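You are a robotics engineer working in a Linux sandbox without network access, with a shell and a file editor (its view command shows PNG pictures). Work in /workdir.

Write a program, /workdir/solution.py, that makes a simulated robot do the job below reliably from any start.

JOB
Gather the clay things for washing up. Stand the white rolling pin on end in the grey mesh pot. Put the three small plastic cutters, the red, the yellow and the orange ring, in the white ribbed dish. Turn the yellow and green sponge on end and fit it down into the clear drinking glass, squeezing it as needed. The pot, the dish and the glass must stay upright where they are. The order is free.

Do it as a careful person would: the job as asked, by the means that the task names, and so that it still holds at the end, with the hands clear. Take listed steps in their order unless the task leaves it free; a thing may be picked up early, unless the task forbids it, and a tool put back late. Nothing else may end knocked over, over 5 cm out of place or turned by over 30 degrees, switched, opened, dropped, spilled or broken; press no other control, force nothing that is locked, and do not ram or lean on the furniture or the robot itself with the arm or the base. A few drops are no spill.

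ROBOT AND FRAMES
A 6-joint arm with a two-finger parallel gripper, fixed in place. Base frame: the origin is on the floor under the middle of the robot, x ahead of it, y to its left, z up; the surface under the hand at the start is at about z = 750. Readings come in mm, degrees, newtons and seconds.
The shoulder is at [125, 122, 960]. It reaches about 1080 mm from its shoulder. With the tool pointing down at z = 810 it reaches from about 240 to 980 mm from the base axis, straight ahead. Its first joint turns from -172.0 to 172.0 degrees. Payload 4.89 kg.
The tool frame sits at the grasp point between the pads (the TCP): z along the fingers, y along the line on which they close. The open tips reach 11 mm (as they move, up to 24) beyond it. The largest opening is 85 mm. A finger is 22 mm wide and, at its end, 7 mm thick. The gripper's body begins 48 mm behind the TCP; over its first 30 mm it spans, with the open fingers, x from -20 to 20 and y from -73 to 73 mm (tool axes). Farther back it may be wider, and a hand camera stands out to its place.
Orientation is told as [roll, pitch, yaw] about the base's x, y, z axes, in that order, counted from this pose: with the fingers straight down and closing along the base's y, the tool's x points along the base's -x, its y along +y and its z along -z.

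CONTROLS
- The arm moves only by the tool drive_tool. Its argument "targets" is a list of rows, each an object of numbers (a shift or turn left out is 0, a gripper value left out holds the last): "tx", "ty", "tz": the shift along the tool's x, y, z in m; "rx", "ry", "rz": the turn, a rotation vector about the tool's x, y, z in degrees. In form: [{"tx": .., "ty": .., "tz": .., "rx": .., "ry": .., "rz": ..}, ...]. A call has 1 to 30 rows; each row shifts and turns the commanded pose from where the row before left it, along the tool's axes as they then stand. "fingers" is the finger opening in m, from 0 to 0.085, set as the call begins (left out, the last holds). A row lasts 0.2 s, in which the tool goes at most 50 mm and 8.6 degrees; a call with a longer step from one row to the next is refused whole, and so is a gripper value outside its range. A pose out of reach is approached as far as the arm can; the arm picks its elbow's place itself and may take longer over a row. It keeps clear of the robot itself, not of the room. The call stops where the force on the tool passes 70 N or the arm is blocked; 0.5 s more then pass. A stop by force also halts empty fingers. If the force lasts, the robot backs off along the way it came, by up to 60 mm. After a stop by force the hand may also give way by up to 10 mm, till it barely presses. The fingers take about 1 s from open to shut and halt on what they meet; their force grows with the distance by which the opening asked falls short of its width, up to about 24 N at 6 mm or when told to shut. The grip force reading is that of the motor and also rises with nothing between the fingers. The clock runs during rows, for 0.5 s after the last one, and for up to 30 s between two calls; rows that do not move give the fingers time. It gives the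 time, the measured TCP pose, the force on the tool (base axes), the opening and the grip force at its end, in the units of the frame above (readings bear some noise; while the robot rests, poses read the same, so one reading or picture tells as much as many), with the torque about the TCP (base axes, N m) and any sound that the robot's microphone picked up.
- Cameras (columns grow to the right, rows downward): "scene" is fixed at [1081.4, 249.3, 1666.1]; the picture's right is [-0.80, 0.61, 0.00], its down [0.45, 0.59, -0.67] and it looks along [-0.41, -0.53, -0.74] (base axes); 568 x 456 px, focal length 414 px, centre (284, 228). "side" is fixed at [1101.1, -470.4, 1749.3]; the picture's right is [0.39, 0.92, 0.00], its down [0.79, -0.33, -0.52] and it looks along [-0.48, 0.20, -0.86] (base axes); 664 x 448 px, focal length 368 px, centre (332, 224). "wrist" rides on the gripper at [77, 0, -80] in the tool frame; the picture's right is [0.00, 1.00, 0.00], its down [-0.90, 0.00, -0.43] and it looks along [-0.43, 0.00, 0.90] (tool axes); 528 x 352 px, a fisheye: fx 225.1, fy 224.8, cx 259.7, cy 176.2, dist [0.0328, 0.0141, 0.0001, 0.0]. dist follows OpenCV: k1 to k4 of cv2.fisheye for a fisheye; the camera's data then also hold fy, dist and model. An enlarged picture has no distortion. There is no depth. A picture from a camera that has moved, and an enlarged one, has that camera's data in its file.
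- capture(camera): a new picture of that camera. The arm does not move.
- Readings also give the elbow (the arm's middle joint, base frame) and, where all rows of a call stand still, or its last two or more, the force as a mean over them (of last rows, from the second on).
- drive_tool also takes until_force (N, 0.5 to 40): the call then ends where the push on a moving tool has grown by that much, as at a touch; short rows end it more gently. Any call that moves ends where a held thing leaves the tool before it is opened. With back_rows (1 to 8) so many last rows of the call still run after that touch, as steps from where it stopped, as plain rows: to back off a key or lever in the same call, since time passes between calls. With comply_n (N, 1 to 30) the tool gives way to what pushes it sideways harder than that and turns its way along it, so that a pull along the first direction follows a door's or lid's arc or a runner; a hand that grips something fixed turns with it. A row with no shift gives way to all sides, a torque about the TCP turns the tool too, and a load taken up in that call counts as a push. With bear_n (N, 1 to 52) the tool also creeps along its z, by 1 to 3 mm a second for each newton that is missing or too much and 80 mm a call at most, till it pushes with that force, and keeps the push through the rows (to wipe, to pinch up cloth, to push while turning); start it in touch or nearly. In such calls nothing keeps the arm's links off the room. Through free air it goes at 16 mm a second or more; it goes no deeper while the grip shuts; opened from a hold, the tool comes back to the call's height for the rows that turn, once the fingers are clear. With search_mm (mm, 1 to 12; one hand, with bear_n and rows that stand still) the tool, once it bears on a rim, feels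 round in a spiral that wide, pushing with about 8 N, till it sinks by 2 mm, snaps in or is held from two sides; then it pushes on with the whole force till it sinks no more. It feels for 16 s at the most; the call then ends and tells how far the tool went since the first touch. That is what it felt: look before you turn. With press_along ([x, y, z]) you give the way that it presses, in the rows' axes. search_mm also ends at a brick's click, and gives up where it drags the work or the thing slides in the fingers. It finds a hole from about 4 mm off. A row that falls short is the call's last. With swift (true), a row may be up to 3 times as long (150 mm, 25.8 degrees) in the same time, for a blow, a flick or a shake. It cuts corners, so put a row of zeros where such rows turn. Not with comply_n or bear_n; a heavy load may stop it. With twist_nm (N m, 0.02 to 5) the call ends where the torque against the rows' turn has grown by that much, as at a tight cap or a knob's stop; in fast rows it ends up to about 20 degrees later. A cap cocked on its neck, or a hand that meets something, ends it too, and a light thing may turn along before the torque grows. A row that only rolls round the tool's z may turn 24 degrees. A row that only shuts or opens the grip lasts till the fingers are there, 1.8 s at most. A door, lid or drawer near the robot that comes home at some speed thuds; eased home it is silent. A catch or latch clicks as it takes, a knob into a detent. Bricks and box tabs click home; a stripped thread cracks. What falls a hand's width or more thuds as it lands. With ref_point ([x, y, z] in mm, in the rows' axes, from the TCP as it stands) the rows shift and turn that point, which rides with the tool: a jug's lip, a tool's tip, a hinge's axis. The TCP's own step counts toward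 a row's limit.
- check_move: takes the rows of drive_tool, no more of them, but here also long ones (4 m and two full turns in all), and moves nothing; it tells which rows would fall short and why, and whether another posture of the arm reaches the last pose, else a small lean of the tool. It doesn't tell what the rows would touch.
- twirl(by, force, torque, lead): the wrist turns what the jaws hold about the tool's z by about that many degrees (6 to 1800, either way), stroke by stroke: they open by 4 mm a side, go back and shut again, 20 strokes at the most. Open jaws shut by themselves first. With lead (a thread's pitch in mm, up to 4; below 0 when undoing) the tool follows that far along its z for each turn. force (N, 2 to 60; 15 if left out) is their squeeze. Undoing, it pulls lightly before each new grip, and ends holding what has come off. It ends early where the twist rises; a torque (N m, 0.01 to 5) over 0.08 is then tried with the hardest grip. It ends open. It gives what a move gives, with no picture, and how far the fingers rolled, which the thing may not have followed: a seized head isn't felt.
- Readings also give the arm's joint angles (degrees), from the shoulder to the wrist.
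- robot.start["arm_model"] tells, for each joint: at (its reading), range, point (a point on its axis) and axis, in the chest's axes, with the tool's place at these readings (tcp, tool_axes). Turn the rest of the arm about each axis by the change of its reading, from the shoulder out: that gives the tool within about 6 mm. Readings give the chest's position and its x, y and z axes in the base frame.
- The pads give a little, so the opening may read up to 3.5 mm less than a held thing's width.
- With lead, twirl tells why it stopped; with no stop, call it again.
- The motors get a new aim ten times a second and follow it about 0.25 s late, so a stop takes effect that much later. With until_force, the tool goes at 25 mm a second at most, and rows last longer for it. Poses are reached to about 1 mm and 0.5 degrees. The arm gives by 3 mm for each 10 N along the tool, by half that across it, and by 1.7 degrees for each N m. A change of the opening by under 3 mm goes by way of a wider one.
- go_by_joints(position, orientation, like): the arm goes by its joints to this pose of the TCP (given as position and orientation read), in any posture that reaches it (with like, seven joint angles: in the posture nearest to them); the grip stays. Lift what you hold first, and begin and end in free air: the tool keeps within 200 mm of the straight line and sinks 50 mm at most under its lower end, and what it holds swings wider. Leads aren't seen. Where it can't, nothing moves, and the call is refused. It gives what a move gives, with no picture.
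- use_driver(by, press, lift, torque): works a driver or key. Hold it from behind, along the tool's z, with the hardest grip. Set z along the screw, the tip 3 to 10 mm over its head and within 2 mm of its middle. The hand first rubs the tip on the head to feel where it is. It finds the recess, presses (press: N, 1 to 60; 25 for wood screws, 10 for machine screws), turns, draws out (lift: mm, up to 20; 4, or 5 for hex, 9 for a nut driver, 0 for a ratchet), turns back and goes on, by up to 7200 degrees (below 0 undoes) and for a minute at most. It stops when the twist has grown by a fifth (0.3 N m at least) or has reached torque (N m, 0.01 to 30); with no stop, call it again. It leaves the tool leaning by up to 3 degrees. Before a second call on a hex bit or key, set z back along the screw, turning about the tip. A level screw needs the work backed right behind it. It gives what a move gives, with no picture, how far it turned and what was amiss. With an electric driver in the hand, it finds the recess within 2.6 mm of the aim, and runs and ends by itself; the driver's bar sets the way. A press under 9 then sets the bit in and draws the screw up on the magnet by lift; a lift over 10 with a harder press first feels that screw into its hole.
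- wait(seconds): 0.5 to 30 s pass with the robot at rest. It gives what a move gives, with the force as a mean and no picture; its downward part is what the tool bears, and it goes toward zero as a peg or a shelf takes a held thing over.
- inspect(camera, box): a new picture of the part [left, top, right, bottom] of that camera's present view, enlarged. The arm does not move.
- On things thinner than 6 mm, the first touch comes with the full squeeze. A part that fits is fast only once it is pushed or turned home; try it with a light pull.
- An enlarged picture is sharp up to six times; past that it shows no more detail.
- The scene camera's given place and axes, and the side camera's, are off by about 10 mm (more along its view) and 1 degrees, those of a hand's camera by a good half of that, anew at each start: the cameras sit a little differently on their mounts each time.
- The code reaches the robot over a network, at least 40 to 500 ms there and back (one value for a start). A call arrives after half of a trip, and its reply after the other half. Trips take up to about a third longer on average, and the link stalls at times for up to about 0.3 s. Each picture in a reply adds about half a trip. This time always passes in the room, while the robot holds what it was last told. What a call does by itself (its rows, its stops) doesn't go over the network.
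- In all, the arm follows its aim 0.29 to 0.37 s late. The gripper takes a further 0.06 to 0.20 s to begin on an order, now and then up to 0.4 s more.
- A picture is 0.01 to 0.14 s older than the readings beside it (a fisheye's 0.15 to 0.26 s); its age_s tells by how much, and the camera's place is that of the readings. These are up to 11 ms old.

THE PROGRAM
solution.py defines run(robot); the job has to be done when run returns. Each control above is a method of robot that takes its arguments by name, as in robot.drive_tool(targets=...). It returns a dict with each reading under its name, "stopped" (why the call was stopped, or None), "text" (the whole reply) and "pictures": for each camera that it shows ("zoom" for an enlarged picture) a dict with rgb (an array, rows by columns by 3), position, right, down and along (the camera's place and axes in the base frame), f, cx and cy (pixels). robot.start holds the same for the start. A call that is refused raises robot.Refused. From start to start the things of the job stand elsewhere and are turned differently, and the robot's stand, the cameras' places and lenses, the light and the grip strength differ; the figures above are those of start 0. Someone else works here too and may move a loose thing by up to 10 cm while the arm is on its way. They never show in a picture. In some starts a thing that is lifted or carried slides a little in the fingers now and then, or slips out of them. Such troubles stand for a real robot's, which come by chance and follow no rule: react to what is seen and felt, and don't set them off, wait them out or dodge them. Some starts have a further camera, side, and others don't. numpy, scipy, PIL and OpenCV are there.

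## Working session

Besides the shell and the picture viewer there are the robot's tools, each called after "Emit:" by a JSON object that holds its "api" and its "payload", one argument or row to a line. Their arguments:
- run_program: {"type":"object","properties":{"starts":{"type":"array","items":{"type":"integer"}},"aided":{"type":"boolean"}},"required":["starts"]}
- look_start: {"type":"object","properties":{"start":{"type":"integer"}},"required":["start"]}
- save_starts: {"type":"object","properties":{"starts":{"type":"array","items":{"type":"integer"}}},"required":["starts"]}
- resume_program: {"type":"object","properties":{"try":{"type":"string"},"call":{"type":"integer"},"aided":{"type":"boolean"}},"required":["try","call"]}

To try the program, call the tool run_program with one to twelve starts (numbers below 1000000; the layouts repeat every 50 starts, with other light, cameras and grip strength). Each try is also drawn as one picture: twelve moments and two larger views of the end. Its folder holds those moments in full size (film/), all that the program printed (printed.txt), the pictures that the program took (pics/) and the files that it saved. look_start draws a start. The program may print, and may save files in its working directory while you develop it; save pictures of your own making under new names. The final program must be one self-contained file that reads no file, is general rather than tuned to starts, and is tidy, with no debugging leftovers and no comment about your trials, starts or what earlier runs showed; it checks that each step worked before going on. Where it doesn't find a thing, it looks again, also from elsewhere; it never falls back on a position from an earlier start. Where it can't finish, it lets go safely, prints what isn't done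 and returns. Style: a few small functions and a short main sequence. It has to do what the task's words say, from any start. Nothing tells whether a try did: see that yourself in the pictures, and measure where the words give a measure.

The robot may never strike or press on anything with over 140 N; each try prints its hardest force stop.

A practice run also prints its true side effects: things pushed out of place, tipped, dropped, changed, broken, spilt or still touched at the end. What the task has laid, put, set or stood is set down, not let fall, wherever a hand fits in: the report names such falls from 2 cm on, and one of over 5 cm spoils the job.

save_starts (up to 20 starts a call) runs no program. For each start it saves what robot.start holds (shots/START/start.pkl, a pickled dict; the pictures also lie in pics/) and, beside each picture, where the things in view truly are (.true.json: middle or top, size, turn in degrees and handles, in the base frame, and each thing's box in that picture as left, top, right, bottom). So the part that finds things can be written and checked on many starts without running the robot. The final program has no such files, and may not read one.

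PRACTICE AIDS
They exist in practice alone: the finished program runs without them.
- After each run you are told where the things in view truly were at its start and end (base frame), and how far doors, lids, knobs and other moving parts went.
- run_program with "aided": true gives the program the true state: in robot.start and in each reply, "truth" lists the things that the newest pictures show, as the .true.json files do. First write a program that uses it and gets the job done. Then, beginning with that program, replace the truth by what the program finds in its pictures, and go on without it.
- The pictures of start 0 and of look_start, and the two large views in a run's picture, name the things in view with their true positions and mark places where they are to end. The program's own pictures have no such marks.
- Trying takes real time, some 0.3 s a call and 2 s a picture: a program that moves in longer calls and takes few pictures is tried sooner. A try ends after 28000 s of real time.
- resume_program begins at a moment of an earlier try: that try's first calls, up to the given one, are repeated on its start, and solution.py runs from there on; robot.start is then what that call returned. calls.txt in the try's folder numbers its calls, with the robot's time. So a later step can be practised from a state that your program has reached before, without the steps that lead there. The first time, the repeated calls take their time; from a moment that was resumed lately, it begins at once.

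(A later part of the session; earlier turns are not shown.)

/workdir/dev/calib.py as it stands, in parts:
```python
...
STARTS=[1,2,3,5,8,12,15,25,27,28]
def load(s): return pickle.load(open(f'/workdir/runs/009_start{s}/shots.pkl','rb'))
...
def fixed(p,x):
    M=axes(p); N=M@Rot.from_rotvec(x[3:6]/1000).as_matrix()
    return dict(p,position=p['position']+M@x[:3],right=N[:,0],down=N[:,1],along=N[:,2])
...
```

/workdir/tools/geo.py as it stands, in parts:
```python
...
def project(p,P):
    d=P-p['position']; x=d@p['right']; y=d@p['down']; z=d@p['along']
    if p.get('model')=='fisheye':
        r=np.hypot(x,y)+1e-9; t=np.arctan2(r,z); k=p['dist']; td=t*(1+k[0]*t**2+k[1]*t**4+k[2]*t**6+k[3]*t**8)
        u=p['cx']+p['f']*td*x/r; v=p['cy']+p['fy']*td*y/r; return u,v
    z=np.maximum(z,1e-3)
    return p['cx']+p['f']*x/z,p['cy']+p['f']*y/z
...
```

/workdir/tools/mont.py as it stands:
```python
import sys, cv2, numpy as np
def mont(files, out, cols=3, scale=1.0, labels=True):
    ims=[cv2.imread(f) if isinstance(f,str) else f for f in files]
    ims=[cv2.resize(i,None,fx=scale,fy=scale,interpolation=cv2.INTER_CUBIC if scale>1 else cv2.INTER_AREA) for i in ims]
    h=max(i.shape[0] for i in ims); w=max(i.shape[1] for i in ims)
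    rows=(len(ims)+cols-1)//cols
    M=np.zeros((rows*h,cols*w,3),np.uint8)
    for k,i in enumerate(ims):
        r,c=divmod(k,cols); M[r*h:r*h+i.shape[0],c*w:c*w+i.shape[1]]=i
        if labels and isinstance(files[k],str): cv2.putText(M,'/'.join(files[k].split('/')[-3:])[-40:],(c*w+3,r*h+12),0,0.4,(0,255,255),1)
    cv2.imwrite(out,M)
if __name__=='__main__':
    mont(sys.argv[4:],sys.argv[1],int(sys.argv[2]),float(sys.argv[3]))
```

```bash
cd /workdir; cat > scratch/col.py <<'E'
import sys; sys.path.insert(0,'/workdir/dev')
from calib import *
CAL=pickle.load(open('scratch/cal.pkl','rb'))
ref={'red':(474,-293,763,5.5),'yellow':(481,-316,761,2),'ochre':(471,-139,765,3),'pink':(533,-132,767,3),'tan':(507,-76,764,2),'ylump':(665,-65,763,6),'pin':(469,-459,777,3),'tile':(400,-220,756,15),'woodG':(520,-350,750,15),'wood':(720,-130,750,25),'lamp':(800,-430,822,8)}
from collections import defaultdict
S=defaultdict(list)
for s in STARTS:
    D=load(s); T=D['T']; off=np.array(T['rolling pin']['centre'])-[469,-459,764]
    pts={k:(np.array(v[:3])+off,v[3]) for k,v in ref.items()}
    if 'orange ring cutter' in T: pts['orange']=(np.array(T['orange ring cutter']['centre'])+[0,0,4],7.5)
    pts['green']=(np.array(T['sponge']['centre'])+[0,0,16],15)
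    for k,p in enumerate(D['shots']):
        p=fixed(p,CAL[s]); c={}
        for n,(P,r) in pts.items():
            a=np.linspace(0,6.28,24); u,v=project(p,P+r*np.c_[np.cos(a),np.sin(a),0*a]); H,W=p['rgb'].shape[:2]
            if u.min()<40 or u.max()>W-40 or v.min()<3 or v.max()>(215 if 'dist' in p else H-3): continue
            c[n]=np.median(cv2.remap(p['rgb'],u[None].astype('f4'),v[None].astype('f4'),1)[0],0)
        for n in c: S[n,'survey' if k<6 else 'close' if 'dist' in p else 'zoom'].append(np.r_[np.log((c[n][[0,2]]+8)/(c[n][1]+8)),c[n][1],s])
for k in sorted(S):
    a=np.array(S[k]); print(k,len(a),'r/g',np.percentile(a[:,0],[3,50,97]).round(2),'b/g',np.percentile(a[:,1],[3,50,97]).round(2),'g',np.percentile(a[:,2],[3,50,97]).round())
a=np.array(S['wood','survey']+S['wood','close'])
for s in STARTS: b=a[a[:,3]==s]; print(s,b[:,0].round(2),b[:,1].round(2))
E
python3 scratch/col.py | tr -s ' '
```

```text
('green', 'close') 23 r/g [-0.56 -0.46 -0.41] b/g [-0.39 -0.33 -0.23] g [ 66. 80. 105.]
('green', 'survey') 15 r/g [-0.56 -0.47 -0.43] b/g [-0.39 -0.31 -0.23] g [ 70. 83. 102.]
('lamp', 'close') 7 r/g [-0.03 -0.01 0.03] b/g [-0.02 0.04 0.09] g [150. 166. 206.]
('lamp', 'survey') 18 r/g [-0.07 -0.02 0.02] b/g [-0.03 0.01 0.09] g [149. 182. 217.]
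('ochre', 'close') 19 r/g [0.16 0.23 0.27] b/g [-0.59 -0.5 -0.43] g [116. 138. 167.]
('ochre', 'survey') 30 r/g [0.18 0.26 0.3 ] b/g [-0.67 -0.58 -0.45] g [ 95. 126. 162.]
('orange', 'close') 28 r/g [0.27 0.4 0.52] b/g [-0.43 -0.27 -0.18] g [ 70. 92. 130.]
('orange', 'survey') 28 r/g [0.2 0.35 0.47] b/g [-0.4 -0.26 -0.14] g [ 66. 93. 123.]
('orange', 'zoom') 12 r/g [0.39 0.52 0.61] b/g [-0.56 -0.42 -0.26] g [ 55. 80. 130.]
('pin', 'close') 35 r/g [-0.11 -0.02 0.02] b/g [-0.03 0.02 0.11] g [140. 177. 226.]
('pin', 'survey') 30 r/g [-0.1 -0.01 0.02] b/g [-0.03 0.02 0.1 ] g [147. 175. 226.]
('pink', 'close') 26 r/g [0.56 0.64 0.7 ] b/g [0.42 0.47 0.55] g [ 78. 92. 111.]
('pink', 'survey') 35 r/g [0.58 0.71 0.76] b/g [0.43 0.51 0.6 ] g [ 65. 80. 104.]
('red', 'close') 39 r/g [0.47 0.6 0.71] b/g [-0.03 0.03 0.12] g [ 57. 80. 124.]
('red', 'survey') 28 r/g [0.37 0.6 0.73] b/g [-0.15 -0.02 0.09] g [54. 72. 94.]
('red', 'zoom') 11 r/g [0.65 0.79 0.85] b/g [-0.02 0.11 0.18] g [51. 66. 90.]
('tan', 'close') 16 r/g [0.15 0.22 0.28] b/g [-0.42 -0.37 -0.29] g [ 94. 112. 136.]
('tan', 'survey') 30 r/g [0.16 0.26 0.29] b/g [-0.54 -0.43 -0.29] g [ 84. 98. 127.]
('tile', 'close') 13 r/g [-0.07 0.01 0.05] b/g [-0.07 -0.01 0.05] g [149. 178. 218.]
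('tile', 'survey') 26 r/g [-0.07 0.01 0.05] b/g [-0.09 -0.03 0.05] g [145. 170. 206.]
('wood', 'close') 20 r/g [0.03 0.11 0.16] b/g [-0.33 -0.23 -0.18] g [112. 154. 186.]
('wood', 'survey') 34 r/g [0.03 0.12 0.15] b/g [-0.36 -0.27 -0.18] g [130. 154. 204.]
('woodG', 'close') 39 r/g [-0.02 0.07 0.11] b/g [-0.23 -0.17 -0.08] g [120. 142. 180.]
('woodG', 'survey') 30 r/g [-0.02 0.07 0.11] b/g [-0.23 -0.18 -0.09] g [114. 137. 163.]
('yellow', 'close') 38 r/g [0.04 0.13 0.17] b/g [-1.38 -1.04 -0.83] g [147. 172. 218.]
('yellow', 'survey') 31 r/g [0.04 0.13 0.18] b/g [-1.42 -1.19 -0.79] g [106. 158. 196.]
('yellow', 'zoom') 11 r/g [0.07 0.14 0.17] b/g [-1.4 -1.33 -1.17] g [133. 155. 191.]
('ylump', 'close') 14 r/g [0.05 0.14 0.19] b/g [-1.32 -1.08 -0.93] g [148. 177. 206.]
('ylump', 'survey') 37 r/g [0.06 0.14 0.19] b/g [-1.42 -1.12 -0.95] g [150. 173. 228.]
1 [0.11 0.1 0.1 0.11] [-0.29 -0.31 -0.27 -0.27]
2 [0.15 0.15 0.15 0.14] [-0.33 -0.34 -0.36 -0.32]
3 [0.11 0.11 0.09 0.11] [-0.21 -0.21 -0.18 -0.22]
5 [0.12 0.12 0.12 0.14] [-0.36 -0.34 -0.36 -0.36]
8 [0.14 0.14 0.12 0.13 0.14 0.14] [-0.32 -0.33 -0.25 -0.28 -0.29 -0.31]
12 [0.03 0.04 0.03 0.03 0.03 0.04 0.05 0.05] [-0.22 -0.22 -0.19 -0.17 -0.2 -0.22 -0.23 -0.21]
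15 [0.12 0.12 0.11 0.12 0.11 0.1 0.11 0.12] [-0.25 -0.27 -0.23 -0.25 -0.23 -0.22 -0.23 -0.27]
25 [0.13 0.13 0.12 0.12] [-0.28 -0.29 -0.26 -0.26]
27 [0.08 0.09 0.09 0.09 0.08 0.09] [-0.18 -0.2 -0.19 -0.19 -0.18 -0.24]
28 [0.15 0.15 0.15 0.15 0.15 0.16] [-0.3 -0.32 -0.27 -0.26 -0.3 -0.31]
```

```bash
cd /workdir; mkdir -p src; cat > src/a_head.py <<'E'
"""Gather the clay things for washing up.

The hand camera surveys the bench and is calibrated from that survey. Each thing is then looked at from
close by, gripped in the pose that keeps the arm clearest of the room, set down by touch, and looked at again.
Lengths are in mm and angles in degrees, in the base frame unless the tool's axes are named.
"""
import itertools
from collections import namedtuple

import cv2
import numpy as np
from scipy import ndimage
from scipy.optimize import least_squares
from scipy.spatial import cKDTree
from scipy.spatial.transform import Rotation

TABLE = 750.0
UP = np.array([0.0, 0.0, 1.0])
BENCH = (220, 1200, -900, 520)                      # x and y limits of the area that is searched
Vessel = namedtuple("Vessel", "radius wall height floor")
VESSELS = {"pot": Vessel(40, 4, 98, 4), "glass": Vessel(40, 2.5, 92, 12), "dish": Vessel(45, 5, 46, 4)}
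CUTTERS = ("red", "yellow", "orange")
PIN_LENGTH, PIN_WIDTH = 225, 28
SPONGE = (90, 60, 32)
Pose = namedtuple("Pose", "p R")                    # the TCP's place, and the tool's axes as columns
Find = namedtuple("Find", "score at yaw size")      # a thing's middle, its long side's heading, its box


class Trouble(Exception):
    """A step did not work out; it may be tried afresh."""


def vec(*values):
    return np.array(values, float)


def unit(v):
    return v / np.linalg.norm(v, axis=-1, keepdims=True)


def heading(azimuth):
    return vec(np.cos(np.radians(azimuth)), np.sin(np.radians(azimuth)), 0)


def turn(axis, angle):
    return Rotation.from_rotvec(np.radians(angle) * axis).as_matrix()


def ramp(x, zero, one):
    return np.clip((x - zero) / (one - zero), 0, 1)


def tool_axes(azimuth, tilt, camera_side):
    """Fingers tilted from straight down toward an azimuth; the camera rides ahead (1) or behind (-1)."""
    h = heading(azimuth)
    return turn(np.cross(h, UP), tilt) @ np.column_stack([camera_side * h, camera_side * np.cross(h, UP), -UP])


def tip_reach(gap):
    """How far the fingertips reach beyond the TCP at this opening."""
    return np.sqrt(55 ** 2 - (gap / 2 - 7) ** 2) - 31


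def hand_balls(gap):
    """The hand as balls (x, y, z, radius) in the tool's axes; the first six are the fingertips."""
    y, z = gap / 2, tip_reach(gap)
    knuckle = vec(0, np.interp(gap, (0, 30, 85), (53, 58, 62)), np.interp(gap, (0, 30, 85), (-66, -75, -92)), 11)
    finger = [(x, y + 3.5, z - 3.5, 3.5) for x in (-7.5, 0, 7.5)]
    finger += [(x, y + 6.8, z - back, 7) for x in (-4.5, 4.5) for back in (13, 23, 33)]
    finger += [(x, *yz, 12) for x in (-6, 6) for yz in np.linspace((y + 10, z - 46), (13, -72), 3)]
    finger += list(np.linspace(vec(0, y + 21, z - 52, 11), knuckle, 4)) + [(0, 24, -85, 21)]
    body = [(0, 0, -68, 20), (81, 0, -103, 20), (52, 0, -120, 10), (-44, 0, -98, 17), (-44, 0, -116, 17)]
    body += [(0, 0, -back, 44) for back in (126, 160, 200, 240, 272)]
    return np.array([b for ball in finger for b in (ball, np.multiply(ball, (1, -1, 1, 1)))] + body)


E
cat > src/b_see.py <<'E'
# ---------------------------------------------------------------- seeing

class Grid:
    """A level patch of the room, sampled at even steps: rows run along x, columns along y."""

    def __init__(self, limits, step):
        self.step = step
        self.xy = np.stack(np.meshgrid(np.arange(*limits[:2], step), np.arange(*limits[2:], step), indexing="ij"), -1)

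    @staticmethod
    def around(at, half, step):
        return Grid((at[0] - half, at[0] + half, at[1] - half, at[1] + half), step)

    def at_height(self, height):
        return np.dstack([self.xy, np.full(self.xy.shape[:2], TABLE + height)])

    def offsets(self, half):
        """The x and y offsets of a square kernel's cells."""
        n = int(half / self.step) + 1
        return np.mgrid[-n:n + 1, -n:n + 1] * float(self.step)

    def peaks(self, score, count, apart):
        """The places and cells of the best local maxima."""
        top = (score == ndimage.maximum_filter(score, int(apart / self.step) | 1)) & (score > 0)
        cells = np.argwhere(top)[np.argsort(-score[top])[:count]]
        return [(self.xy[tuple(cell)], tuple(cell)) for cell in cells]


class View:
    """A picture of the hand camera, with its true pose and its colours as logarithms relative to the bench."""

    def __init__(self, picture, tool, gap, mount=np.zeros(6), cast=(0, 0)):
        self.picture, self.tool, self.gap = picture, tool, gap
        axes = np.column_stack([picture[name] for name in ("right", "down", "along")])
        self.eye = picture["position"] + axes @ mount[:3]
        self.axes = axes @ Rotation.from_rotvec(mount[3:], degrees=True).as_matrix()
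        red, green, blue = np.moveaxis(np.log(cv2.GaussianBlur(picture["rgb"].astype("f4"), (0, 0), 0.6) + 8), 2, 0)
        self.redness, self.blueness = red - green - cast[0], blue - green - cast[1]
        self.free = self.unhidden()
        self.wood = (self.free > 0) & (abs(self.redness - 0.1) < 0.12) & (abs(self.blueness + 0.27) < 0.15) & (green > 4.4)
        self.light = green - (np.median(green[self.wood]) if self.wood.any() else 5.0)

    def project(self, points):
        pic = self.picture
        x, y, z = np.moveaxis((points - self.eye) @ self.axes, -1, 0)
        if "dist" in pic:
            r = np.hypot(x, y) + 1e-9
            angle = np.arctan2(r, z)
            scale = angle * np.polyval([*pic["dist"][::-1], 1], angle ** 2) / r
        else:
            scale = 1 / np.maximum(z, 1e-3)
        return pic["cx"] + pic["f"] * scale * x, pic["cy"] + pic.get("fy", pic["f"]) * scale * y

    def unhidden(self):
        """1 where the picture shows the room, 0 on the hand and outside the lens's circle."""
        pic = self.picture
        free = np.ones(pic["rgb"].shape[:2], "f4")
        for *at, radius in hand_balls(self.gap)[:-9]:
            at = self.tool.p + self.tool.R @ at
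            size = 1.1 * pic["f"] * (radius + 1.5) / np.linalg.norm(at - self.eye)
            cv2.circle(free, np.int32(np.clip(self.project(at), -1e4, 1e4)), int(size), 0, -1)
        if "dist" in pic:
            rows, columns = np.indices(free.shape)
            free[np.hypot(columns - pic["cx"], rows - pic["cy"]) > 1.13 * pic["f"]] = 0
        return free

    def sample(self, image, points):
        """An image of this view, read where these points of the room appear."""
        u, v = self.project(points)
        return cv2.remap(np.float32(image), np.float32(u), np.float32(v), cv2.INTER_LINEAR)

    def colour(self, name):
        """From 0 to 1, how well each pixel has this colour."""
        r, b, light = self.redness, self.blueness, self.light
        tests = {"red": lambda: (ramp(r, 0.3, 0.5), ramp(b, -0.22, -0.1), ramp(b, 0.36, 0.26)),
                 "orange": lambda: (ramp(r, 0.24, 0.38), ramp(b, -0.08, -0.2), ramp(r + 0.3 * b, 0.1, 0.2)),
                 "yellow": lambda: (ramp(b, -0.5, -0.8), ramp(r, 0.28, 0.2)),
                 "green": lambda: (ramp(r, -0.1, -0.3), ramp(b, -0.05, -0.15)),
                 "sponge": lambda: (np.maximum(self.colour("green"), ramp(b, -0.45, -0.65) * ramp(r, 0.28, 0.2)),),
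                 "grey": lambda: (ramp(abs(r), 0.16, 0.08), ramp(abs(b - 0.04), 0.2, 0.1), ramp(light, -1.3, -1.0)),
                 "white": lambda: (ramp(abs(r), 0.16, 0.08), ramp(b, -0.14, -0.04), ramp(light + b, -0.4, -0.1))}
        return np.prod(tests[name](), axis=0)


def fuse(views, points, images):
    """The mean of the views' images at these points; near views count more, and unseen places give 0."""
    total, weights = 0, 1e-3
    for view, image in zip(views, images):
        weight = view.sample(view.free, points) * (300 / np.linalg.norm(points - view.eye, axis=-1)) ** 3
        total, weights = total + weight * view.sample(image, points), weights + weight
    return np.float32(total / weights)


def colour_map(views, grid, height, name):
    return fuse(views, grid.at_height(height), [view.colour(name) for view in views])


def average(image, inside):
    """The mean of an image over a shape, for every place of that shape."""
    return cv2.filter2D(image, -1, np.float32(inside / inside.sum()), borderType=cv2.BORDER_CONSTANT)


def calibrate(views):
    """The camera's offset on its mount (shift and turn), such that the sight lines of common features meet."""
    grid, sift = Grid(BENCH, 1.5), cv2.SIFT_create(contrastThreshold=0.02)
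    points, features = grid.at_height(2), []
    for view in views:
        flat = view.sample(np.clip(np.exp(view.light) * 150, 0, 255), points)
        keys, looks = sift.detectAndCompute(np.uint8(flat), np.uint8(view.sample(view.free, points)))
        features.append((np.array([points[0, 0] + grid.step * vec(key.pt[1], key.pt[0], 0) for key in keys]), looks))
    pairs, spots = [], []
    for i, j in itertools.combinations(range(len(views)), 2):
        for best, second in cv2.BFMatcher().knnMatch(features[i][1], features[j][1], k=2):
            a, b = features[i][0][best.queryIdx], features[j][0][best.trainIdx]
            if best.distance < 0.8 * second.distance and np.linalg.norm(a - b) < 50:
                pairs.append((i, j))
                spots.append((a, b))
    eyes, axes = np.array([v.eye for v in views])[pairs], np.array([v.axes for v in views])[pairs]
    rays = np.einsum("nkij,nki->nkj", axes, unit(spots - eyes))

    def misses(mount):
        moved = eyes + axes @ mount[:3]
        lines = np.einsum("nkij,nkj->nki", axes, rays @ Rotation.from_rotvec(mount[3:], degrees=True).as_matrix().T)
        apart = np.sum((moved[:, 1] - moved[:, 0]) * unit(np.cross(lines[:, 0], lines[:, 1])), axis=1)
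        return np.r_[apart, mount[:3] / 15, mount[3:] / 1.5]

    rough = least_squares(misses, np.zeros(6), loss="soft_l1").x
    return least_squares(misses, rough, loss="cauchy", f_scale=0.5).x


def colour_cast(views):
    """How far the light's colour puts the bench's wood off its usual redness and blueness."""
    return vec(*(np.median(np.concatenate([getattr(v, name)[v.wood] for v in views]))
                 for name in ("redness", "blueness"))) - (0.11, -0.25)


def rim_score(view, grid, vessel):
    """For each centre: how much of the vessel's rim shows as edges along it, and how much of it is in view."""
    points = grid.at_height(vessel.height - 1)
    light = cv2.GaussianBlur(view.sample(view.light + view.blueness / 2, points), (0, 0), max(0.6, 0.8 / grid.step))
    seen = cv2.erode(view.sample(view.free, points), np.ones((5, 5)))
    slope = np.gradient(light, grid.step, axis=0) + 1j * np.gradient(light, grid.step, axis=1)
    edges = slope ** 2 / (abs(slope) ** 2 + 0.02 ** 2) * seen
    x, y = grid.offsets(vessel.radius + 6)
    off = np.hypot(x, y) - vessel.radius + vessel.wall / 2
    ring = np.exp(-(abs(off) - vessel.wall / 2) ** 2 / max(1.2, grid.step) ** 2)
    kernel = ring / ring.sum() * np.exp(2j * np.arctan2(y, x))
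    score = sum(cv2.filter2D(np.float32(part(edges)), -1, np.float32(part(kernel)), borderType=cv2.BORDER_CONSTANT)
                for part in (np.real, np.imag))
    return score, average(seen, ring)


def find_vessel(views, grid, name):
    """A round rim of the right size and height, over a grey (pot), white (dish) or no (glass) body."""
    vessel = VESSELS[name]
    scores, seen = np.sum([rim_score(view, grid, vessel) for view in views], axis=0)
    disc = np.hypot(*grid.offsets(vessel.radius)) < 0.8 * vessel.radius
    grey = average(colour_map(views, grid, vessel.height if name == "dish" else vessel.floor, "grey"), disc)
    score = scores / (seen + 0.25) * ramp(1 - grey if name == "glass" else grey, 0.0, 0.5)
    return [Find(score[cell], vec(*at, TABLE + vessel.height), 0, None) for at, cell in grid.peaks(score, 3, 60)]


def find_box(image, grid, size, margin=8):
    """The places and headings at which a box's footprint is filled and its border is not."""
    x, y = grid.offsets(np.hypot(*size[:2]) / 2 + 2 * margin)
    yaws, scores = np.arange(0, 180, grid.step), []
    for yaw in yaws:
        c, s, _ = heading(yaw)
        out = np.maximum(abs(c * x + s * y) - size[0] / 2, abs(c * y - s * x) - size[1] / 2)
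        inside = ramp(out, grid.step / 2, -grid.step / 2)
        border = ramp(out, margin + grid.step, margin) - inside
        kernel = np.float32(inside / inside.sum() - border / border.sum())
        scores.append(cv2.filter2D(image, -1, kernel, borderType=cv2.BORDER_CONSTANT))
    score, best = np.max(scores, axis=0), np.argmax(scores, axis=0)
    return [Find(score[cell], vec(*at, TABLE + size[2] / 2), yaws[best[cell]], size) for at, cell in grid.peaks(score, 2, 80)]


def find_pin(views, grid):
    return find_box(colour_map(views, grid, PIN_WIDTH / 2, "white"), grid, (PIN_LENGTH, PIN_WIDTH, PIN_WIDTH))


def find_sponge(views, grid):
    """The sponge, on whichever of its three faces it rests."""
    finds = []
    for size in itertools.permutations(SPONGE):
        if size[0] > size[1]:
            footprint = np.min([colour_map(views, grid, height, "sponge") for height in (3, size[2] - 1)], axis=0)
            finds += find_box(footprint, grid, size)
    return sorted(finds, key=lambda find: -find.score)


def find_cutter(views, grid, name):
    """Spots of the cutter's colour and size; the heading is that of the spot's flattest sides."""
    image = colour_map(views, grid, 7, name)
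    x, y = grid.offsets(20)
    distance = np.hypot(x, y)
    body = (distance < 9) & (distance > 5) if name == "orange" else distance < 7
    score = average(image, body) - 2.5 * average(image, (distance > 13) & (distance < 19))
    finds = []
    for at, cell in grid.peaks(score, 4, 20):
        spot = grid.xy[(image > 0.4 * score[cell]) & (np.linalg.norm(grid.xy - at, axis=-1) < 13)]
        widths = {yaw: np.ptp(spot @ heading(yaw + 90)[:2]) + grid.step for yaw in range(0, 180, 5)}
        yaw = min(widths, key=widths.get)
        middle = cv2.moments(cv2.convexHull(np.float32(spot - at)))
        at = at + vec(middle["m10"], middle["m01"]) / (middle["m00"] + 1e-6)
        finds.append(Find(score[cell], vec(*at, TABLE + 7), yaw, (widths[(yaw + 90) % 180], widths[yaw], 13)))
    return finds


def find(name, views, grid):
    """The likely places of a thing, the best first."""
    if name in VESSELS:
        return find_vessel(views, grid, name)
    if name in CUTTERS:
        return find_cutter(views, grid, name)
    return find_pin(views, grid) if name == "pin" else find_sponge(views, grid)


E
cat > dev/evalsee.py <<'E'
import sys,pickle,time,glob,os
exec(open('/workdir/src/a_head.py').read()+open('/workdir/src/b_see.py').read())
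NAMES={'pin':'rolling pin','pot':'tool pot','red':'red dot cutter','yellow':'yellow dot cutter','orange':'orange ring cutter','dish':'sorting dish','sponge':'sponge','glass':'rinse glass'}
RING={1:(457,-530),8:(373,-463)}
def prep(path):
    D=pickle.load(open(path,'rb')); mk=lambda p,*a:View(p,Pose(p['tcp'],p['tool']),p['gap'],*a)
    c=path+'.cal'
    if not os.path.exists(c):
        raw=[mk(p) for p in D['shots'][:6]]; pickle.dump((calibrate(raw),colour_cast(raw)),open(c,'wb'))
    m,cast=pickle.load(open(c,'rb'))
    return D,[mk(p,m,cast) for p in D['shots']],m,cast
if __name__=='__main__':
  for n in sys.argv[1:]:
    print(n)
    for path in sorted(glob.glob('/workdir/runs/009_*/shots.pkl')):
        D,V,m,cast=prep(path); t=time.time()
        T=D['T'].get(NAMES[n]); 
        f=find(n,V[:6],Grid(BENCH,2 if n in CUTTERS or n in VESSELS else 4))
        tr=np.array(T['centre'][:2]) if T else f[0].at[:2]
        fmt=lambda fs:' '.join(f'{x.score:.2f}{(x.at[:2]-tr).round(1 if i==0 else 0)}'+(f'y{x.yaw:.0f}{np.round(x.size,1)}' if i==0 and x.size is not None else '') for i,x in enumerate(fs[:2]))
        o=path.split('_start')[1].split('/')[0]+(' ' if T else '? ')+fmt(f)
        for k,p in enumerate(D['shots']):
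            if p.get('of')==NAMES['red' if n=='yellow' else n]:
                o+=' | '+fmt(find(n,V[k:k+2 if n in CUTTERS else k+1][-1:],Grid.around(f[0].at,60 if n in CUTTERS else 170,0.5 if n in CUTTERS else 1)))
        print(' '.join(o.split()),f'{time.time()-t:.1f}s')
E
python3 dev/evalsee.py pot glass dish pin sponge red yellow orange
```

```text
pot
1 0.33[2. 1.] 0.29[ 484. -423.] | 0.50[1. 2.] 0.27[141. -43.] 2.6s
12 0.40[1. 1.] 0.28[ 479. -199.] | 0.41[1. 2.] 0.27[121. 2.] 2.6s
15 0.42[0. 2.] 0.29[ 624. -390.] | 0.50[1. 2.] 0.26[113. -26.] 2.5s
2 0.34[-2. 2.] 0.30[ 480. -256.] | 0.45[0. 2.] 0.29[114. -29.] 2.6s
25 0.40[0. 0.] 0.34[ 686. -394.] | 0.46[0. 1.] 0.29[112. -29.] 2.5s
27 0.36[0. 1.] 0.35[ 596. -461.] | 0.45[0. 2.] 0.28[125. -11.] 2.5s
28 0.38[1. 0.] 0.31[ 443. -400.] | 0.49[-1. 2.] 0.28[117. 23.] 2.6s
3 0.36[-1. 2.] 0.28[ 657. -424.] | 0.46[1. 3.] 0.27[119. -19.] 2.5s
5 0.39[4. 2.] 0.33[ 368. 1102.] | 0.48[1. 2.] 0.27[106. -26.] 2.5s
8 0.36[-1. 0.] 0.28[ 469. -120.] | 0.47[1. 3.] 0.29[142. 4.] 2.5s
glass
1 0.43[ 4. -1.] 0.38[ -86. -615.] | 0.59[2. 0.] 0.50[-22. 139.] 2.6s
12 0.44[4. 3.] 0.36[212. 353.] | 0.69[0. 2.] 0.56[107. -22.] 2.5s
15 0.40[ 3. -1.] 0.37[ 175. -107.] | 0.57[0. 0.] 0.45[ 2. -84.] 2.5s
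2 0.51[-1. -1.] 0.38[-85. 457.] | 0.68[0. 1.] 0.39[ 144. -153.] 2.5s
25 0.52[4. 0.] 0.34[114. 318.] | 0.64[0. 0.] 0.33[-31. 122.] 2.5s
27 0.58[0. 1.] 0.35[ 134. -897.] | 0.70[0. 1.] 0.39[123. 132.] 2.5s
28 0.43[1. 4.] 0.38[215. 88.] | 0.69[0. 1.] 0.27[ 168. -124.] 2.6s
3 0.59[0. 2.] 0.37[-84. 556.] | 0.71[1. 1.] 0.52[ 84. -166.] 2.5s
5 0.64[0. 0.] 0.36[-184. 602.] | 0.71[0. 1.] 0.36[ 86. -27.] 2.5s
8 0.55[0. 3.] 0.35[ 92. -731.] | 0.67[0. 2.] 0.50[109. -46.] 2.5s
dish
1 0.55[3. 0.] 0.19[-775. -648.] | 0.68[2. 1.] 0.04[ 170. -129.] 2.0s
12 0.45[ 1. -3.] 0.22[-135. -363.] | 0.64[2. 1.] 0.05[62. 20.] 2.0s
15 0.52[ 1. -1.] 0.33[-181. 855.] | 0.64[1. 0.] 0.18[ -73. -151.] 2.0s
2 0.60[0. 0.] 0.20[ -96. -146.] | 0.68[1. 0.] 0.24[ -27. -150.] 2.0s
25 0.53[ 2. -1.] 0.20[-598. 305.] | 0.66[1. 0.] 0.15[-107. -121.] 2.0s
27 0.54[1. 0.] 0.25[-727. -578.] | 0.66[1. 1.] 0.26[-154. -113.] 2.0s
28 0.49[ 4. -2.] 0.25[ 72. -850.] | 0.65[0. 1.] 0.05[62. 2.] 2.0s
3 0.52[2. 0.] 0.23[-100. -460.] | 0.65[2. 1.] 0.22[ -94. -151.] 2.0s
5 0.67[2. 1.] 0.32[-302. 701.] | 0.69[1. 1.] 0.02[59. -9.] 2.0s
8 0.50[1. 1.] 0.35[-167. 707.] | 0.67[1. 2.] 0.01[ 53. -46.] 2.0s
pin
1 0.76[ 3. -1.]y40[225 28 28] 0.46[ 207. -429.] | 0.85[2. 1.]y41[225 28 28] 0.39[ -55. -158.] 7.9s
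12 0.71[ 1. -1.]y40[225 28 28] 0.50[ 133. -429.] | 0.81[-2. -1.]y40[225 28 28] 0.46[ -57. -158.] 7.7s
15 0.71[5. 1.]y40[225 28 28] 0.49[-287. -379.] | 0.85[-1. -1.]y40[225 28 28] 0.41[ -53. -156.] 7.7s
2 0.78[3. 1.]y40[225 28 28] 0.43[-241. -479.] | 0.86[0. 0.]y41[225 28 28] 0.44[ -55. -155.] 7.8s
25 0.75[ 3. -1.]y40[225 28 28] 0.45[-241. -429.] | 0.85[-1. -1.]y41[225 28 28] 0.49[ -55. -157.] 7.6s
27 0.79[-1. -1.]y40[225 28 28] 0.45[ 327. -529.] | 0.84[-1. 0.]y41[225 28 28] 0.53[ -59. -157.] 7.6s
28 0.77[1. 1.]y40[225 28 28] 0.45[-291. -479.] | 0.86[0. 1.]y40[225 28 28] 0.33[ -55. -156.] 7.4s
3 0.77[3. 1.]y40[225 28 28] 0.48[ 211. -479.] | 0.83[1. 1.]y41[225 28 28] 0.55[ -55. -156.] 7.4s
5 0.58[3. 3.]y40[225 28 28] 0.50[ 167. -229.] | 0.80[1. 1.]y41[225 28 28] 0.66[ -55. -153.] 7.6s
8 0.71[1. 1.]y40[225 28 28] 0.50[ 197. -379.] | 0.84[1. 2.]y40[225 28 28] 0.45[ -57. -156.] 7.6s
sponge
1 0.82[0. 1.]y40[90 60 32] 0.45[-24. -15.] | 0.87[0. 1.]y39[90 60 32] 0.59[-12. 10.] 19.0s
12 0.77[1. 1.]y128[90 60 32] 0.56[-11. -7.] | 0.86[0. 1.]y128[90 60 32] 0.57[-14. -1.] 18.7s
15 0.82[ 0. -1.]y84[90 60 32] 0.62[-16. -5.] | 0.88[-1. 0.]y84[90 60 32] 0.70[-14. -2.] 19.8s
2 0.80[ 0. -3.]y84[90 60 32] 0.58[-16. -3.] | 0.87[-1. 0.]y86[90 60 32] 0.61[-6. -3.] 19.2s
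25 0.58[-1. -1.]y24[90 60 32] 0.24[-25. 7.] | 0.87[0. 0.]y25[90 60 32] 0.55[-29. 0.] 19.3s
27 0.84[ 1. -2.]y76[90 60 32] 0.59[-15. -26.] | 0.84[0. 0.]y79[90 60 32] 0.77[-18. -9.] 19.5s
28 0.70[ 0. -2.]y80[90 60 32] 0.47[ -8. -18.] | 0.75[-1. 1.]y80[90 60 32] 0.44[-17. -9.] 18.6s
3 0.76[-1. 1.]y0[90 60 32] 0.60[ -5. -15.] | 0.82[1. 1.]y1[90 60 32] 0.60[ 3. -11.] 19.0s
5 0.79[2. 0.]y0[90 60 32] 0.44[-6. -4.] | 0.87[2. 1.]y177[90 60 32] 0.67[-16. 10.] 18.8s
8 0.80[2. 1.]y68[90 60 32] 0.51[-22. -19.] | 0.86[0. 2.]y68[90 60 32] 0.76[-22. -5.] 19.1s
redTraceback (most recent call last):
  File "/workdir/dev/evalsee.py", line 24, in <module>
    o+=' | '+fmt(find(n,V[k:k+2 if n in CUTTERS else k+1][-1:],Grid.around(f[0].at,60 if n in CUTTERS else 170,0.5 if n in CUTTERS else 1)))
                 ~~~~^^^^^^^^^^^^^^^^^^^^^^^^^^^^^^^^^^^^^^^^^^^^^^^^^^^^^^^^^^^^^^^^^^^^^^^^^^^^^^^^^^^^^^^^^^^^^^^^^^^^^^^^^^^^^^^^^^^^^^
  File "<string>", line 291, in find
  File "<string>", line 278, in find_cutter
    return _methods._ptp(a, axis=axis, out=out, **kwargs)
           ~~~~~~~~~~~~~^^^^^^^^^^^^^^^^^^^^^^^^^^^^^^^^^
    umr_maximum(a, axis, None, out, keepdims),
    ~~~~~~~~~~~^^^^^^^^^^^^^^^^^^^^^^^^^^^^^^
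ValueError: zero-size array to reduction operation maximum which has no identity
```

```bash
cd /workdir; cat > scratch/prof.py <<'E'
import sys; sys.argv=sys.argv[:1]; sys.path.insert(0,'dev')
from evalsee import *
rs=np.arange(20,52,0.5); hs=np.arange(0,104,2); ang=np.linspace(0,2*np.pi,90,endpoint=False)
out=[]
for n in ('pot','glass','dish'):
    E=np.zeros((len(hs),len(rs))); S=E.copy(); W=E.copy()
    for path in sorted(glob.glob('/workdir/runs/009_*/shots.pkl')):
        D,V,m,cast=prep(path); c=np.array(D['T'][NAMES[n]]['centre'][:2])
        for v in V:
            if np.linalg.norm(v.eye[:2]-c)>330: continue
            for i,h in enumerate(hs):
                P=np.stack([c[0]+rs[:,None]*np.cos(ang),c[1]+rs[:,None]*np.sin(ang),np.full((len(rs),90),750.+h)],-1)
                L=v.sample(v.light+v.blueness/2,P); f=v.sample(v.free,P)>0.99
                g=np.gradient(L,0.5,axis=0); t=np.gradient(L,axis=1)/(rs[:,None]*2*np.pi/90)
                E[i]+=((g*g-t*t)/(g*g+t*t+0.02**2)*f).sum(1); S[i]+=(g/np.sqrt(g*g+t*t+0.02**2)*f).sum(1); W[i]+=f.sum(1)
    E/=W; S/=W
    for nm,M in (('E',E),('S+',S),('S-',-S)):
        top=np.argwhere((M==ndimage.maximum_filter(M,(7,5)))&(M>0.25))
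        print(n,nm,[(float(rs[j]),int(hs[i]),round(float(M[i,j]),2)) for i,j in sorted(top.tolist(),key=lambda k:-M[k[0],k[1]])[:7]])
E
python3 scratch/prof.py
```

```text
pot E [(38.5, 10, 0.72), (41.0, 96, 0.71)]
pot S+ [(38.5, 10, 0.78), (39.5, 100, 0.55), (42.5, 2, 0.5), (47.0, 8, 0.47), (43.0, 90, 0.39), (42.0, 20, 0.32)]
pot S- [(33.5, 8, 0.65), (38.5, 90, 0.3)]
glass E [(37.0, 92, 0.83), (39.0, 94, 0.82), (24.5, 4, 0.71), (26.5, 8, 0.67), (31.0, 16, 0.43), (33.5, 12, 0.42)]
glass S+ [(40.5, 92, 0.82), (28.0, 4, 0.66), (34.5, 12, 0.42), (38.0, 6, 0.28)]
glass S- [(36.5, 92, 0.86), (24.0, 4, 0.77)]
dish E [(45.5, 46, 0.89), (42.5, 50, 0.8), (40.0, 46, 0.79), (38.0, 36, 0.72), (43.5, 14, 0.53), (45.0, 26, 0.53), (40.5, 6, 0.49)]
dish S+ [(40.0, 46, 0.87), (36.5, 40, 0.71), (49.5, 6, 0.5)]
dish S- [(45.5, 46, 0.94), (39.5, 6, 0.56), (33.5, 14, 0.52), (43.0, 38, 0.39), (21.0, 26, 0.38), (24.5, 22, 0.37), (46.0, 34, 0.36)]
```

```bash
cd /workdir; python3 - <<'E'
import re
h=open('src/a_head.py').read()
h=h.replace('''Vessel = namedtuple("Vessel", "radius wall height floor")
VESSELS = {"pot": Vessel(40, 4, 98, 4), "glass": Vessel(40, 2.5, 92, 12), "dish": Vessel(45, 5, 46, 4)}
''','''Vessel = namedtuple("Vessel", "radius height floor circles")    # circles: radius, height, lighter outward (1) or inward
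VESSELS = {"pot": Vessel(40, 98, 4, ((41, 96, 1), (38.5, 10, 1), (33.5, 8, -1))),
           "glass": Vessel(40, 92, 12, ((40.5, 92, 1), (36.5, 92, -1), (28, 4, 1), (24, 4, -1))),
           "dish": Vessel(45, 46, 4, ((45.5, 46, -1), (40, 46, 1), (36.5, 40, 1)))}
''')
open('src/a_head.py','w').write(h)
s=open('src/b_see.py').read()
a=s.index('def rim_score'); b=s.index('def find_box')
s=s[:a]+'''def circle_score(view, grid, radius, height, sign):
    """For each centre: how much of a level circle shows as an edge, and how much of it is in view."""
    points = grid.at_height(height)
    light = cv2.GaussianBlur(view.sample(view.light + view.blueness / 2, points), (0, 0), 0.6)
    seen = cv2.erode(view.sample(view.free, points), np.ones((5, 5)))
    slopes = np.array(np.gradient(light, grid.step))
    slopes *= seen / np.sqrt(np.sum(slopes ** 2, axis=0) + 0.02 ** 2)
    offsets = grid.offsets(radius + 2 * grid.step)
    ring = ramp(abs(np.hypot(*offsets) - radius), grid.step, 0)
    ring /= ring.sum()
    return sum(match(slope, sign * ring * offset / radius) for slope, offset in zip(slopes, offsets)), match(seen, ring)


def find_vessel(views, grid, name):
    """Places where the vessel's circles show as edges, each at its own height."""
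    vessel = VESSELS[name]
    edges, seen = sum(np.array(circle_score(view, grid, *circle)) for view in views for circle in vessel.circles)
    score = edges / (seen + 0.15 * len(vessel.circles) * len(views) ** 0.5)
    return [Find(score[cell], vec(*at, TABLE + vessel.height), 0, None) for at, cell in grid.peaks(score, 3, 60)]


'''+s[b:]
a=s.index('def average'); b=s.index('def calibrate')
s=s[:a]+'''def match(image, kernel):
    return cv2.filter2D(np.float32(image), -1, np.float32(kernel), borderType=cv2.BORDER_CONSTANT)


'''+s[b:]
s=s.replace('''        kernel = np.float32(inside / inside.sum() - border / border.sum())
        scores.append(cv2.filter2D(image, -1, kernel, borderType=cv2.BORDER_CONSTANT))
''','''        scores.append(match(image, inside / inside.sum() - border / border.sum()))
''')
s=s.replace('''    score = average(image, body) - 2.5 * average(image, (distance > 13) & (distance < 19))
''','''    border = (distance > 13) & (distance < 19)
    score = match(image, body / body.sum() - 2.5 * border / border.sum())
''')
s=s.replace('& (score > 0)\n','& (score > 0.02)\n')
s=s.replace('''                 "grey": lambda: (ramp(abs(r), 0.16, 0.08), ramp(abs(b - 0.04), 0.2, 0.1), ramp(light, -1.3, -1.0)),
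''','')
s=s.replace("yaws, scores = np.arange(0, 180, grid.step), []","yaws, scores = np.arange(0, 180, 1.5 * grid.step), []")
open('src/b_see.py','w').write(s)
E
python3 dev/evalsee.py pot glass dish red yellow orange
```

```text
pot
1 0.36[ 2. -1.] 0.31[572. 183.] | 0.59[ 1. -2.] 0.31[-101. 161.] 6.1s
12 0.31[-1. 1.] 0.25[415. 455.] | 0.56[ 0. -1.] 0.23[-157. 83.] 5.8s
15 0.41[ 0. -2.] 0.29[512. 278.] | 0.58[ 0. -1.] 0.24[138. -28.] 5.8s
2 0.41[ 0. -2.] 0.28[456. 468.] | 0.59[ 0. -2.] 0.42[-95. 148.] 5.8s
25 0.42[ 0. -2.] 0.33[572. 512.] | 0.57[ 0. -2.] 0.24[138. -29.] 5.8s
27 0.41[-2. -1.] 0.28[466. 423.] | 0.53[ 0. -2.] 0.42[-86. 168.] 6.0s
28 0.33[-1. 0.] 0.22[679. 482.] | 0.60[-1. -1.] 0.24[-152. 90.] 5.9s
3 0.38[1. 0.] 0.33[467. 386.] | 0.52[ 1. -1.] 0.35[-100. 155.] 5.9s
5 0.30[450. 452.] 0.25[ 150. 1104.] | 5.9s
8 0.30[-1. 0.] 0.25[431. 432.] | 0.61[0. 0.] 0.23[-153. 82.] 5.9s
glass
1 0.47[ 2. -1.] 0.13[-540. -21.] | 0.71[1. 1.] 0.17[-30. 132.] 7.9s
12 0.47[0. 1.] 0.13[-330. -59.] | 0.81[1. 2.] 0.21[-66. 6.] 7.9s
15 0.43[-1. -1.] 0.14[-439. 71.] | 0.70[0. 0.] 0.19[ 2. -84.] 7.8s
2 0.55[-1. -1.] 0.15[-459. -141.] | 0.85[0. 1.] 0.21[ 148. -154.] 7.7s
25 0.50[0. 0.] 0.18[ 56. 190.] | 0.77[0. 0.] 0.21[ 156. -121.] 7.8s
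27 0.59[0. 1.] 0.13[-304. -407.] | 0.81[0. 1.] 0.32[-118. -132.] 7.8s
28 0.40[-1. 0.] 0.13[-227. -224.] | 0.69[0. 1.] 0.31[145. 162.] 7.9s
3 0.60[0. 0.] 0.14[-380. 376.] | 0.86[0. 1.] 0.25[ -72. -164.] 8.2s
5 0.63[0. 0.] 0.16[ 14. 500.] | 0.78[0. 1.] 0.28[ 92. -28.] 7.9s
8 0.59[0. 1.] 0.15[ 64. 641.] | 0.79[1. 2.] 0.23[-128. -75.] 8.3s
dish
1 0.63[1. 0.] 0.27[-95. 622.] | 0.79[0. 1.] 0.25[ -22. -142.] 5.6s
12 0.52[1. 3.] 0.27[-73. 591.] | 0.78[0. 1.] 0.28[-128. 35.] 5.7s
15 0.54[1. 1.] 0.29[-89. 805.] | 0.75[0. 0.] 0.22[ 13. 123.] 5.6s
2 0.69[0. 0.] 0.20[ 228. -640.] | 0.77[-1. 0.] 0.27[ -7. -82.] 5.7s
25 0.56[2. 1.] 0.27[-84. 765.] | 0.77[0. 0.] 0.27[-126. -147.] 5.8s
27 0.65[1. 0.] 0.22[-157. 494.] | 0.77[-1. 1.] 0.26[-145. -47.] 5.8s
28 0.54[0. 2.] 0.23[-212. -252.] | 0.77[-1. 0.] 0.24[-163. -152.] 5.7s
3 0.58[2. 2.] 0.22[-228. -20.] | 0.77[0. 1.] 0.26[-156. -88.] 5.7s
5 0.76[0. 1.] 0.33[-100. 557.] | 0.73[0. 1.] 0.22[-168. -134.] 5.7s
8 0.60[1. 1.] 0.30[-79. 655.] | 0.76[-1. 2.] 0.23[-117. 26.] 5.7s
red
1 0.90[ 0.2 -1.4]y90[18. 14. 13.] 0.08[ 66. 153.] | 0.75[1.5 0.5]y90[18.5 14.5 13. ] | 0.7s
12 0.86[-0.2 -1. ]y75[18.5 13.7 13. ] 0.06[ 55. 172.] | 0.73[1.3 1.2]y90[18.5 14.5 13. ] | 0.7s
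15 0.92[-0.4 -1.9]y90[20. 14. 13.] 0.08[ 54. 169.] | 0.69[ 1. -0.]y90[18.5 14.5 13. ] | 0.6s
2 0.89[-1.1 -2. ]y70[18.6 15.3 13. ] 0.10[ 64. 153.] | 0.72[0.2 0.4]y90[18.5 14. 13. ] | 0.6s
25 0.89[-1.3 -1.7]y60[19.9 14.7 13. ] 0.07[ 65. 152.] | 0.67[0.6 0.3]y90[18.5 14.5 13. ] | 0.6s
27 0.75[-1.9 -0.3]y25[19. 15.5 13. ] 0.07[-155. 380.] | 0.79[0.2 1.2]y90[18.5 14.5 13. ] | 0.6s
28 0.87[-0.6 -0.9]y90[18. 14. 13.] 0.09[ 65. 155.] | 0.78[0.6 0.6]y90[18.5 14. 13. ] | 0.6s
3 0.88[-0.6 -0.9]y45[19. 14.7 13. ] 0.06[-182. 401.] | 0.73[1.1 1.3]y90[18. 14. 13.] | 0.6s
5 0.89[-0.9 -1. ]y45[20.4 14.7 13. ] 0.07[ 65. 152.] | 0.69[0.7 0.8]y90[18.5 14.5 13. ] | 0.6s
8 0.86[-0.9 -0.3]y45[19. 14.7 13. ] 0.09[ 57. 170.] | 0.70[0.7 1.5]y90[18.5 14.5 13. ] | 0.6s
yellow
1 0.91[-0.5 0.1]y70[18.4 15.3 13. ] 0.23[281. 352.] | 0.97[0.8 0.5]y160[16. 15.3 13. ] | 0.6s
12 0.83[-1.2 1.1]y65[18.1 12.9 13. ] 0.23[391. 396.] | 0.97[0.5 1.3]y160[15.8 15.5 13. ] | 0.6s
15 0.89[-1.9 -0. ]y65[19.9 14.6 13. ] 0.24[387. 393.] | 0.97[0.2 0.2]y60[16.7 15.6 13. ] | 0.6s
2 0.91[-1.9 -0.1]y45[17.6 14.7 13. ] 0.23[401. 264.] | 0.97[-0.4 0.4]y160[15.7 15.2 13. ] | 0.6s
25 0.92[-1.9 -0.4]y70[19.1 14.8 13. ] 0.23[ 30. -272.] | 0.97[0. 0.3]y160[16. 15.5 13. ] | 0.6s
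27 0.90[-2.1 0.8]y70[17.9 15.3 13. ] 0.32[ 61. -218.] | 0.97[-0.6 1.2]y160[16. 15.3 13. ] | 0.6s
28 0.83[-1.6 1. ]y65[18.1 13.7 13. ] 0.28[422. 532.] | 0.97[-0.3 0.8]y160[15.8 15.5 13. ] | 0.6s
3 0.94[-0.7 0.2]y65[19.9 14.6 13. ] 0.21[ 29. -271.] | 0.97[0.4 1.3]y160[16. 15.2 13. ] | 0.6s
5 0.89[-0.9 1.4]y65[21.7 14.6 13. ] 0.20[ 63. -218.] | 0.97[0.2 0.7]y160[16. 15. 13.] | 0.6s
8 0.88[-0.3 2. ]y90[18. 14. 13.] 0.29[404. 553.] | 0.97[1. 1.5]y160[15.7 15.3 13. ] | 0.6s
orange
1 0.46[1.7 0.7]y45[24.6 19. 13. ] 0.04[159. 238.] | 0.95[ 1.6 -0.2]y90[19.5 18.5 13. ] | 0.92[1.6 0. ]y55[26.3 18.8 13. ] 0.6s
12 0.65[0.6 1.1]y45[20.4 17.6 13. ] | 0.83[1.5 0.8]y0[18.5 18.5 13. ] | 0.98[0.5 0.9]y0[20. 19. 13.] 0.6s
15 0.75[-0. 0.1]y45[21.8 19. 13. ] 0.15[411. 868.] | 0.79[ 1.2 -0.2]y0[18. 18. 13.] | 0.98[ 0.7 -0.2]y0[20. 18.5 13. ] 0.7s
2 0.50[0.3 0.1]y45[24.6 19. 13. ] 0.05[126. 232.] | 0.93[ 0.9 -0.5]y90[19. 18. 13.] | 0.93[0.7 0.8]y55[26.3 18.5 13. ] 0.6s
25 0.59[-0.6 -0.3]y45[23.2 19. 13. ] 0.05[193. 0.] | 0.80[ 0.7 -0. ]y0[18. 18. 13.] | 0.6s
27 0.54[0. 0.1]y0[22. 18. 13.] 0.04[ 57. 251.] | 0.84[0.4 0.8]y25[18.8 18.5 13. ] 0.02[27. 32.] | 0.91[-0.3 0.5]y35[19.3 18.2 13. ] 0.6s
28 0.58[0.2 0.6]y45[19. 17.6 13. ] 0.04[45. -9.] | 0.76[0.7 0.6]y45[18.2 18.2 13. ] 0.04[46. -8.] | 0.88[0.2 0.2]y65[18.3 18.2 13. ] 0.6s
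3 0.72[1. 0.6]y45[21.8 19. 13. ] 0.05[ 43. 526.] | 0.80[1.3 0.6]y90[18.5 18. 13. ] | 0.97[1. 0.7]y50[24. 17.8 13. ] 0.6s
5 0.81[0.9 1.9]y45[24.6 19. 13. ] 0.10[396. 852.] | 0.82[1.2 0.6]y90[18.5 18. 13. ] | 0.98[0.3 0.3]y30[20.2 18.7 13. ] 0.6s
8 0.61[0.5 1.9]y70[22.3 17.9 13. ] 0.15[468. 925.] | 0.77[1.2 1. ]y90[18.5 18. 13. ] | 0.98[0.2 1. ]y45[22.1 18.2 13. ] 0.6s
```

```bash
cd /workdir; cat > scratch/hm.py <<'E'
import sys; sys.argv=sys.argv[:1]; sys.path.insert(0,'dev'); sys.path.insert(0,'tools')
from evalsee import *
from mont import mont
def relief(views,grid):
    heights=np.arange(0,112,4); costs=[]
    looks=[np.dstack([v.light,2*v.redness,2*v.blueness]) for v in views]
    for h in heights:
        P=grid.at_height(h)
        seen=np.array([v.sample(v.free,P)>0.99 for v in views])
        C=np.array([v.sample(l,P) for v,l in zip(views,looks)])
        C[...,0]-=np.array([cv2.GaussianBlur(c*s,(0,0),25)/(cv2.GaussianBlur(s*np.float32(1),(0,0),25)+1e-3) for c,s in zip(C[...,0],seen)])
        tot=0;n=0
        for i,j in itertools.combinations(range(len(views)),2):
            both=seen[i]&seen[j]; tot=tot+both*np.minimum(abs(C[i]-C[j]).sum(-1),0.4); n=n+both
        costs.append(cv2.GaussianBlur(np.float32((tot+0.1)/(n+0.5)),(0,0),2)+h*0.0004)
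    costs=np.array(costs)
    return ndimage.median_filter(heights[costs.argmin(0)],5),costs.min(0)
def hull(views,grid):
    heights=np.arange(0,104,4); H=np.zeros(grid.xy.shape[:2]); solid=np.ones(H.shape,bool)
    for h in heights:
        P=grid.at_height(h)
        solid&=np.max([v.sample(v.wood*1.,P) for v in views],axis=0)<0.5
        H[solid]=h+4
    return H
ims=[]
for s in (2,12):
    D,V,m,cast=prep(f'runs/009_start{s}/shots.pkl'); g=Grid((300,1250,-700,500),3); t=time.time()
    H,c=relief(V[:6],g); print(time.time()-t)
    rgb=np.dstack([fuse(V[:6],g.at_height(0),[v.picture['rgb'][...,k] for v in V[:6]]) for k in (2,1,0)]).astype('u1')
    cm=lambda H:cv2.applyColorMap(np.uint8(H*2.3),cv2.COLORMAP_TURBO)
    ims+=[rgb,cm(H),cm(hull(V[:6],g))]
mont(ims,'scratch/m.png',3,1.5)
E
python3 scratch/hm.py
```

```text
6.588767051696777
6.844742774963379
```

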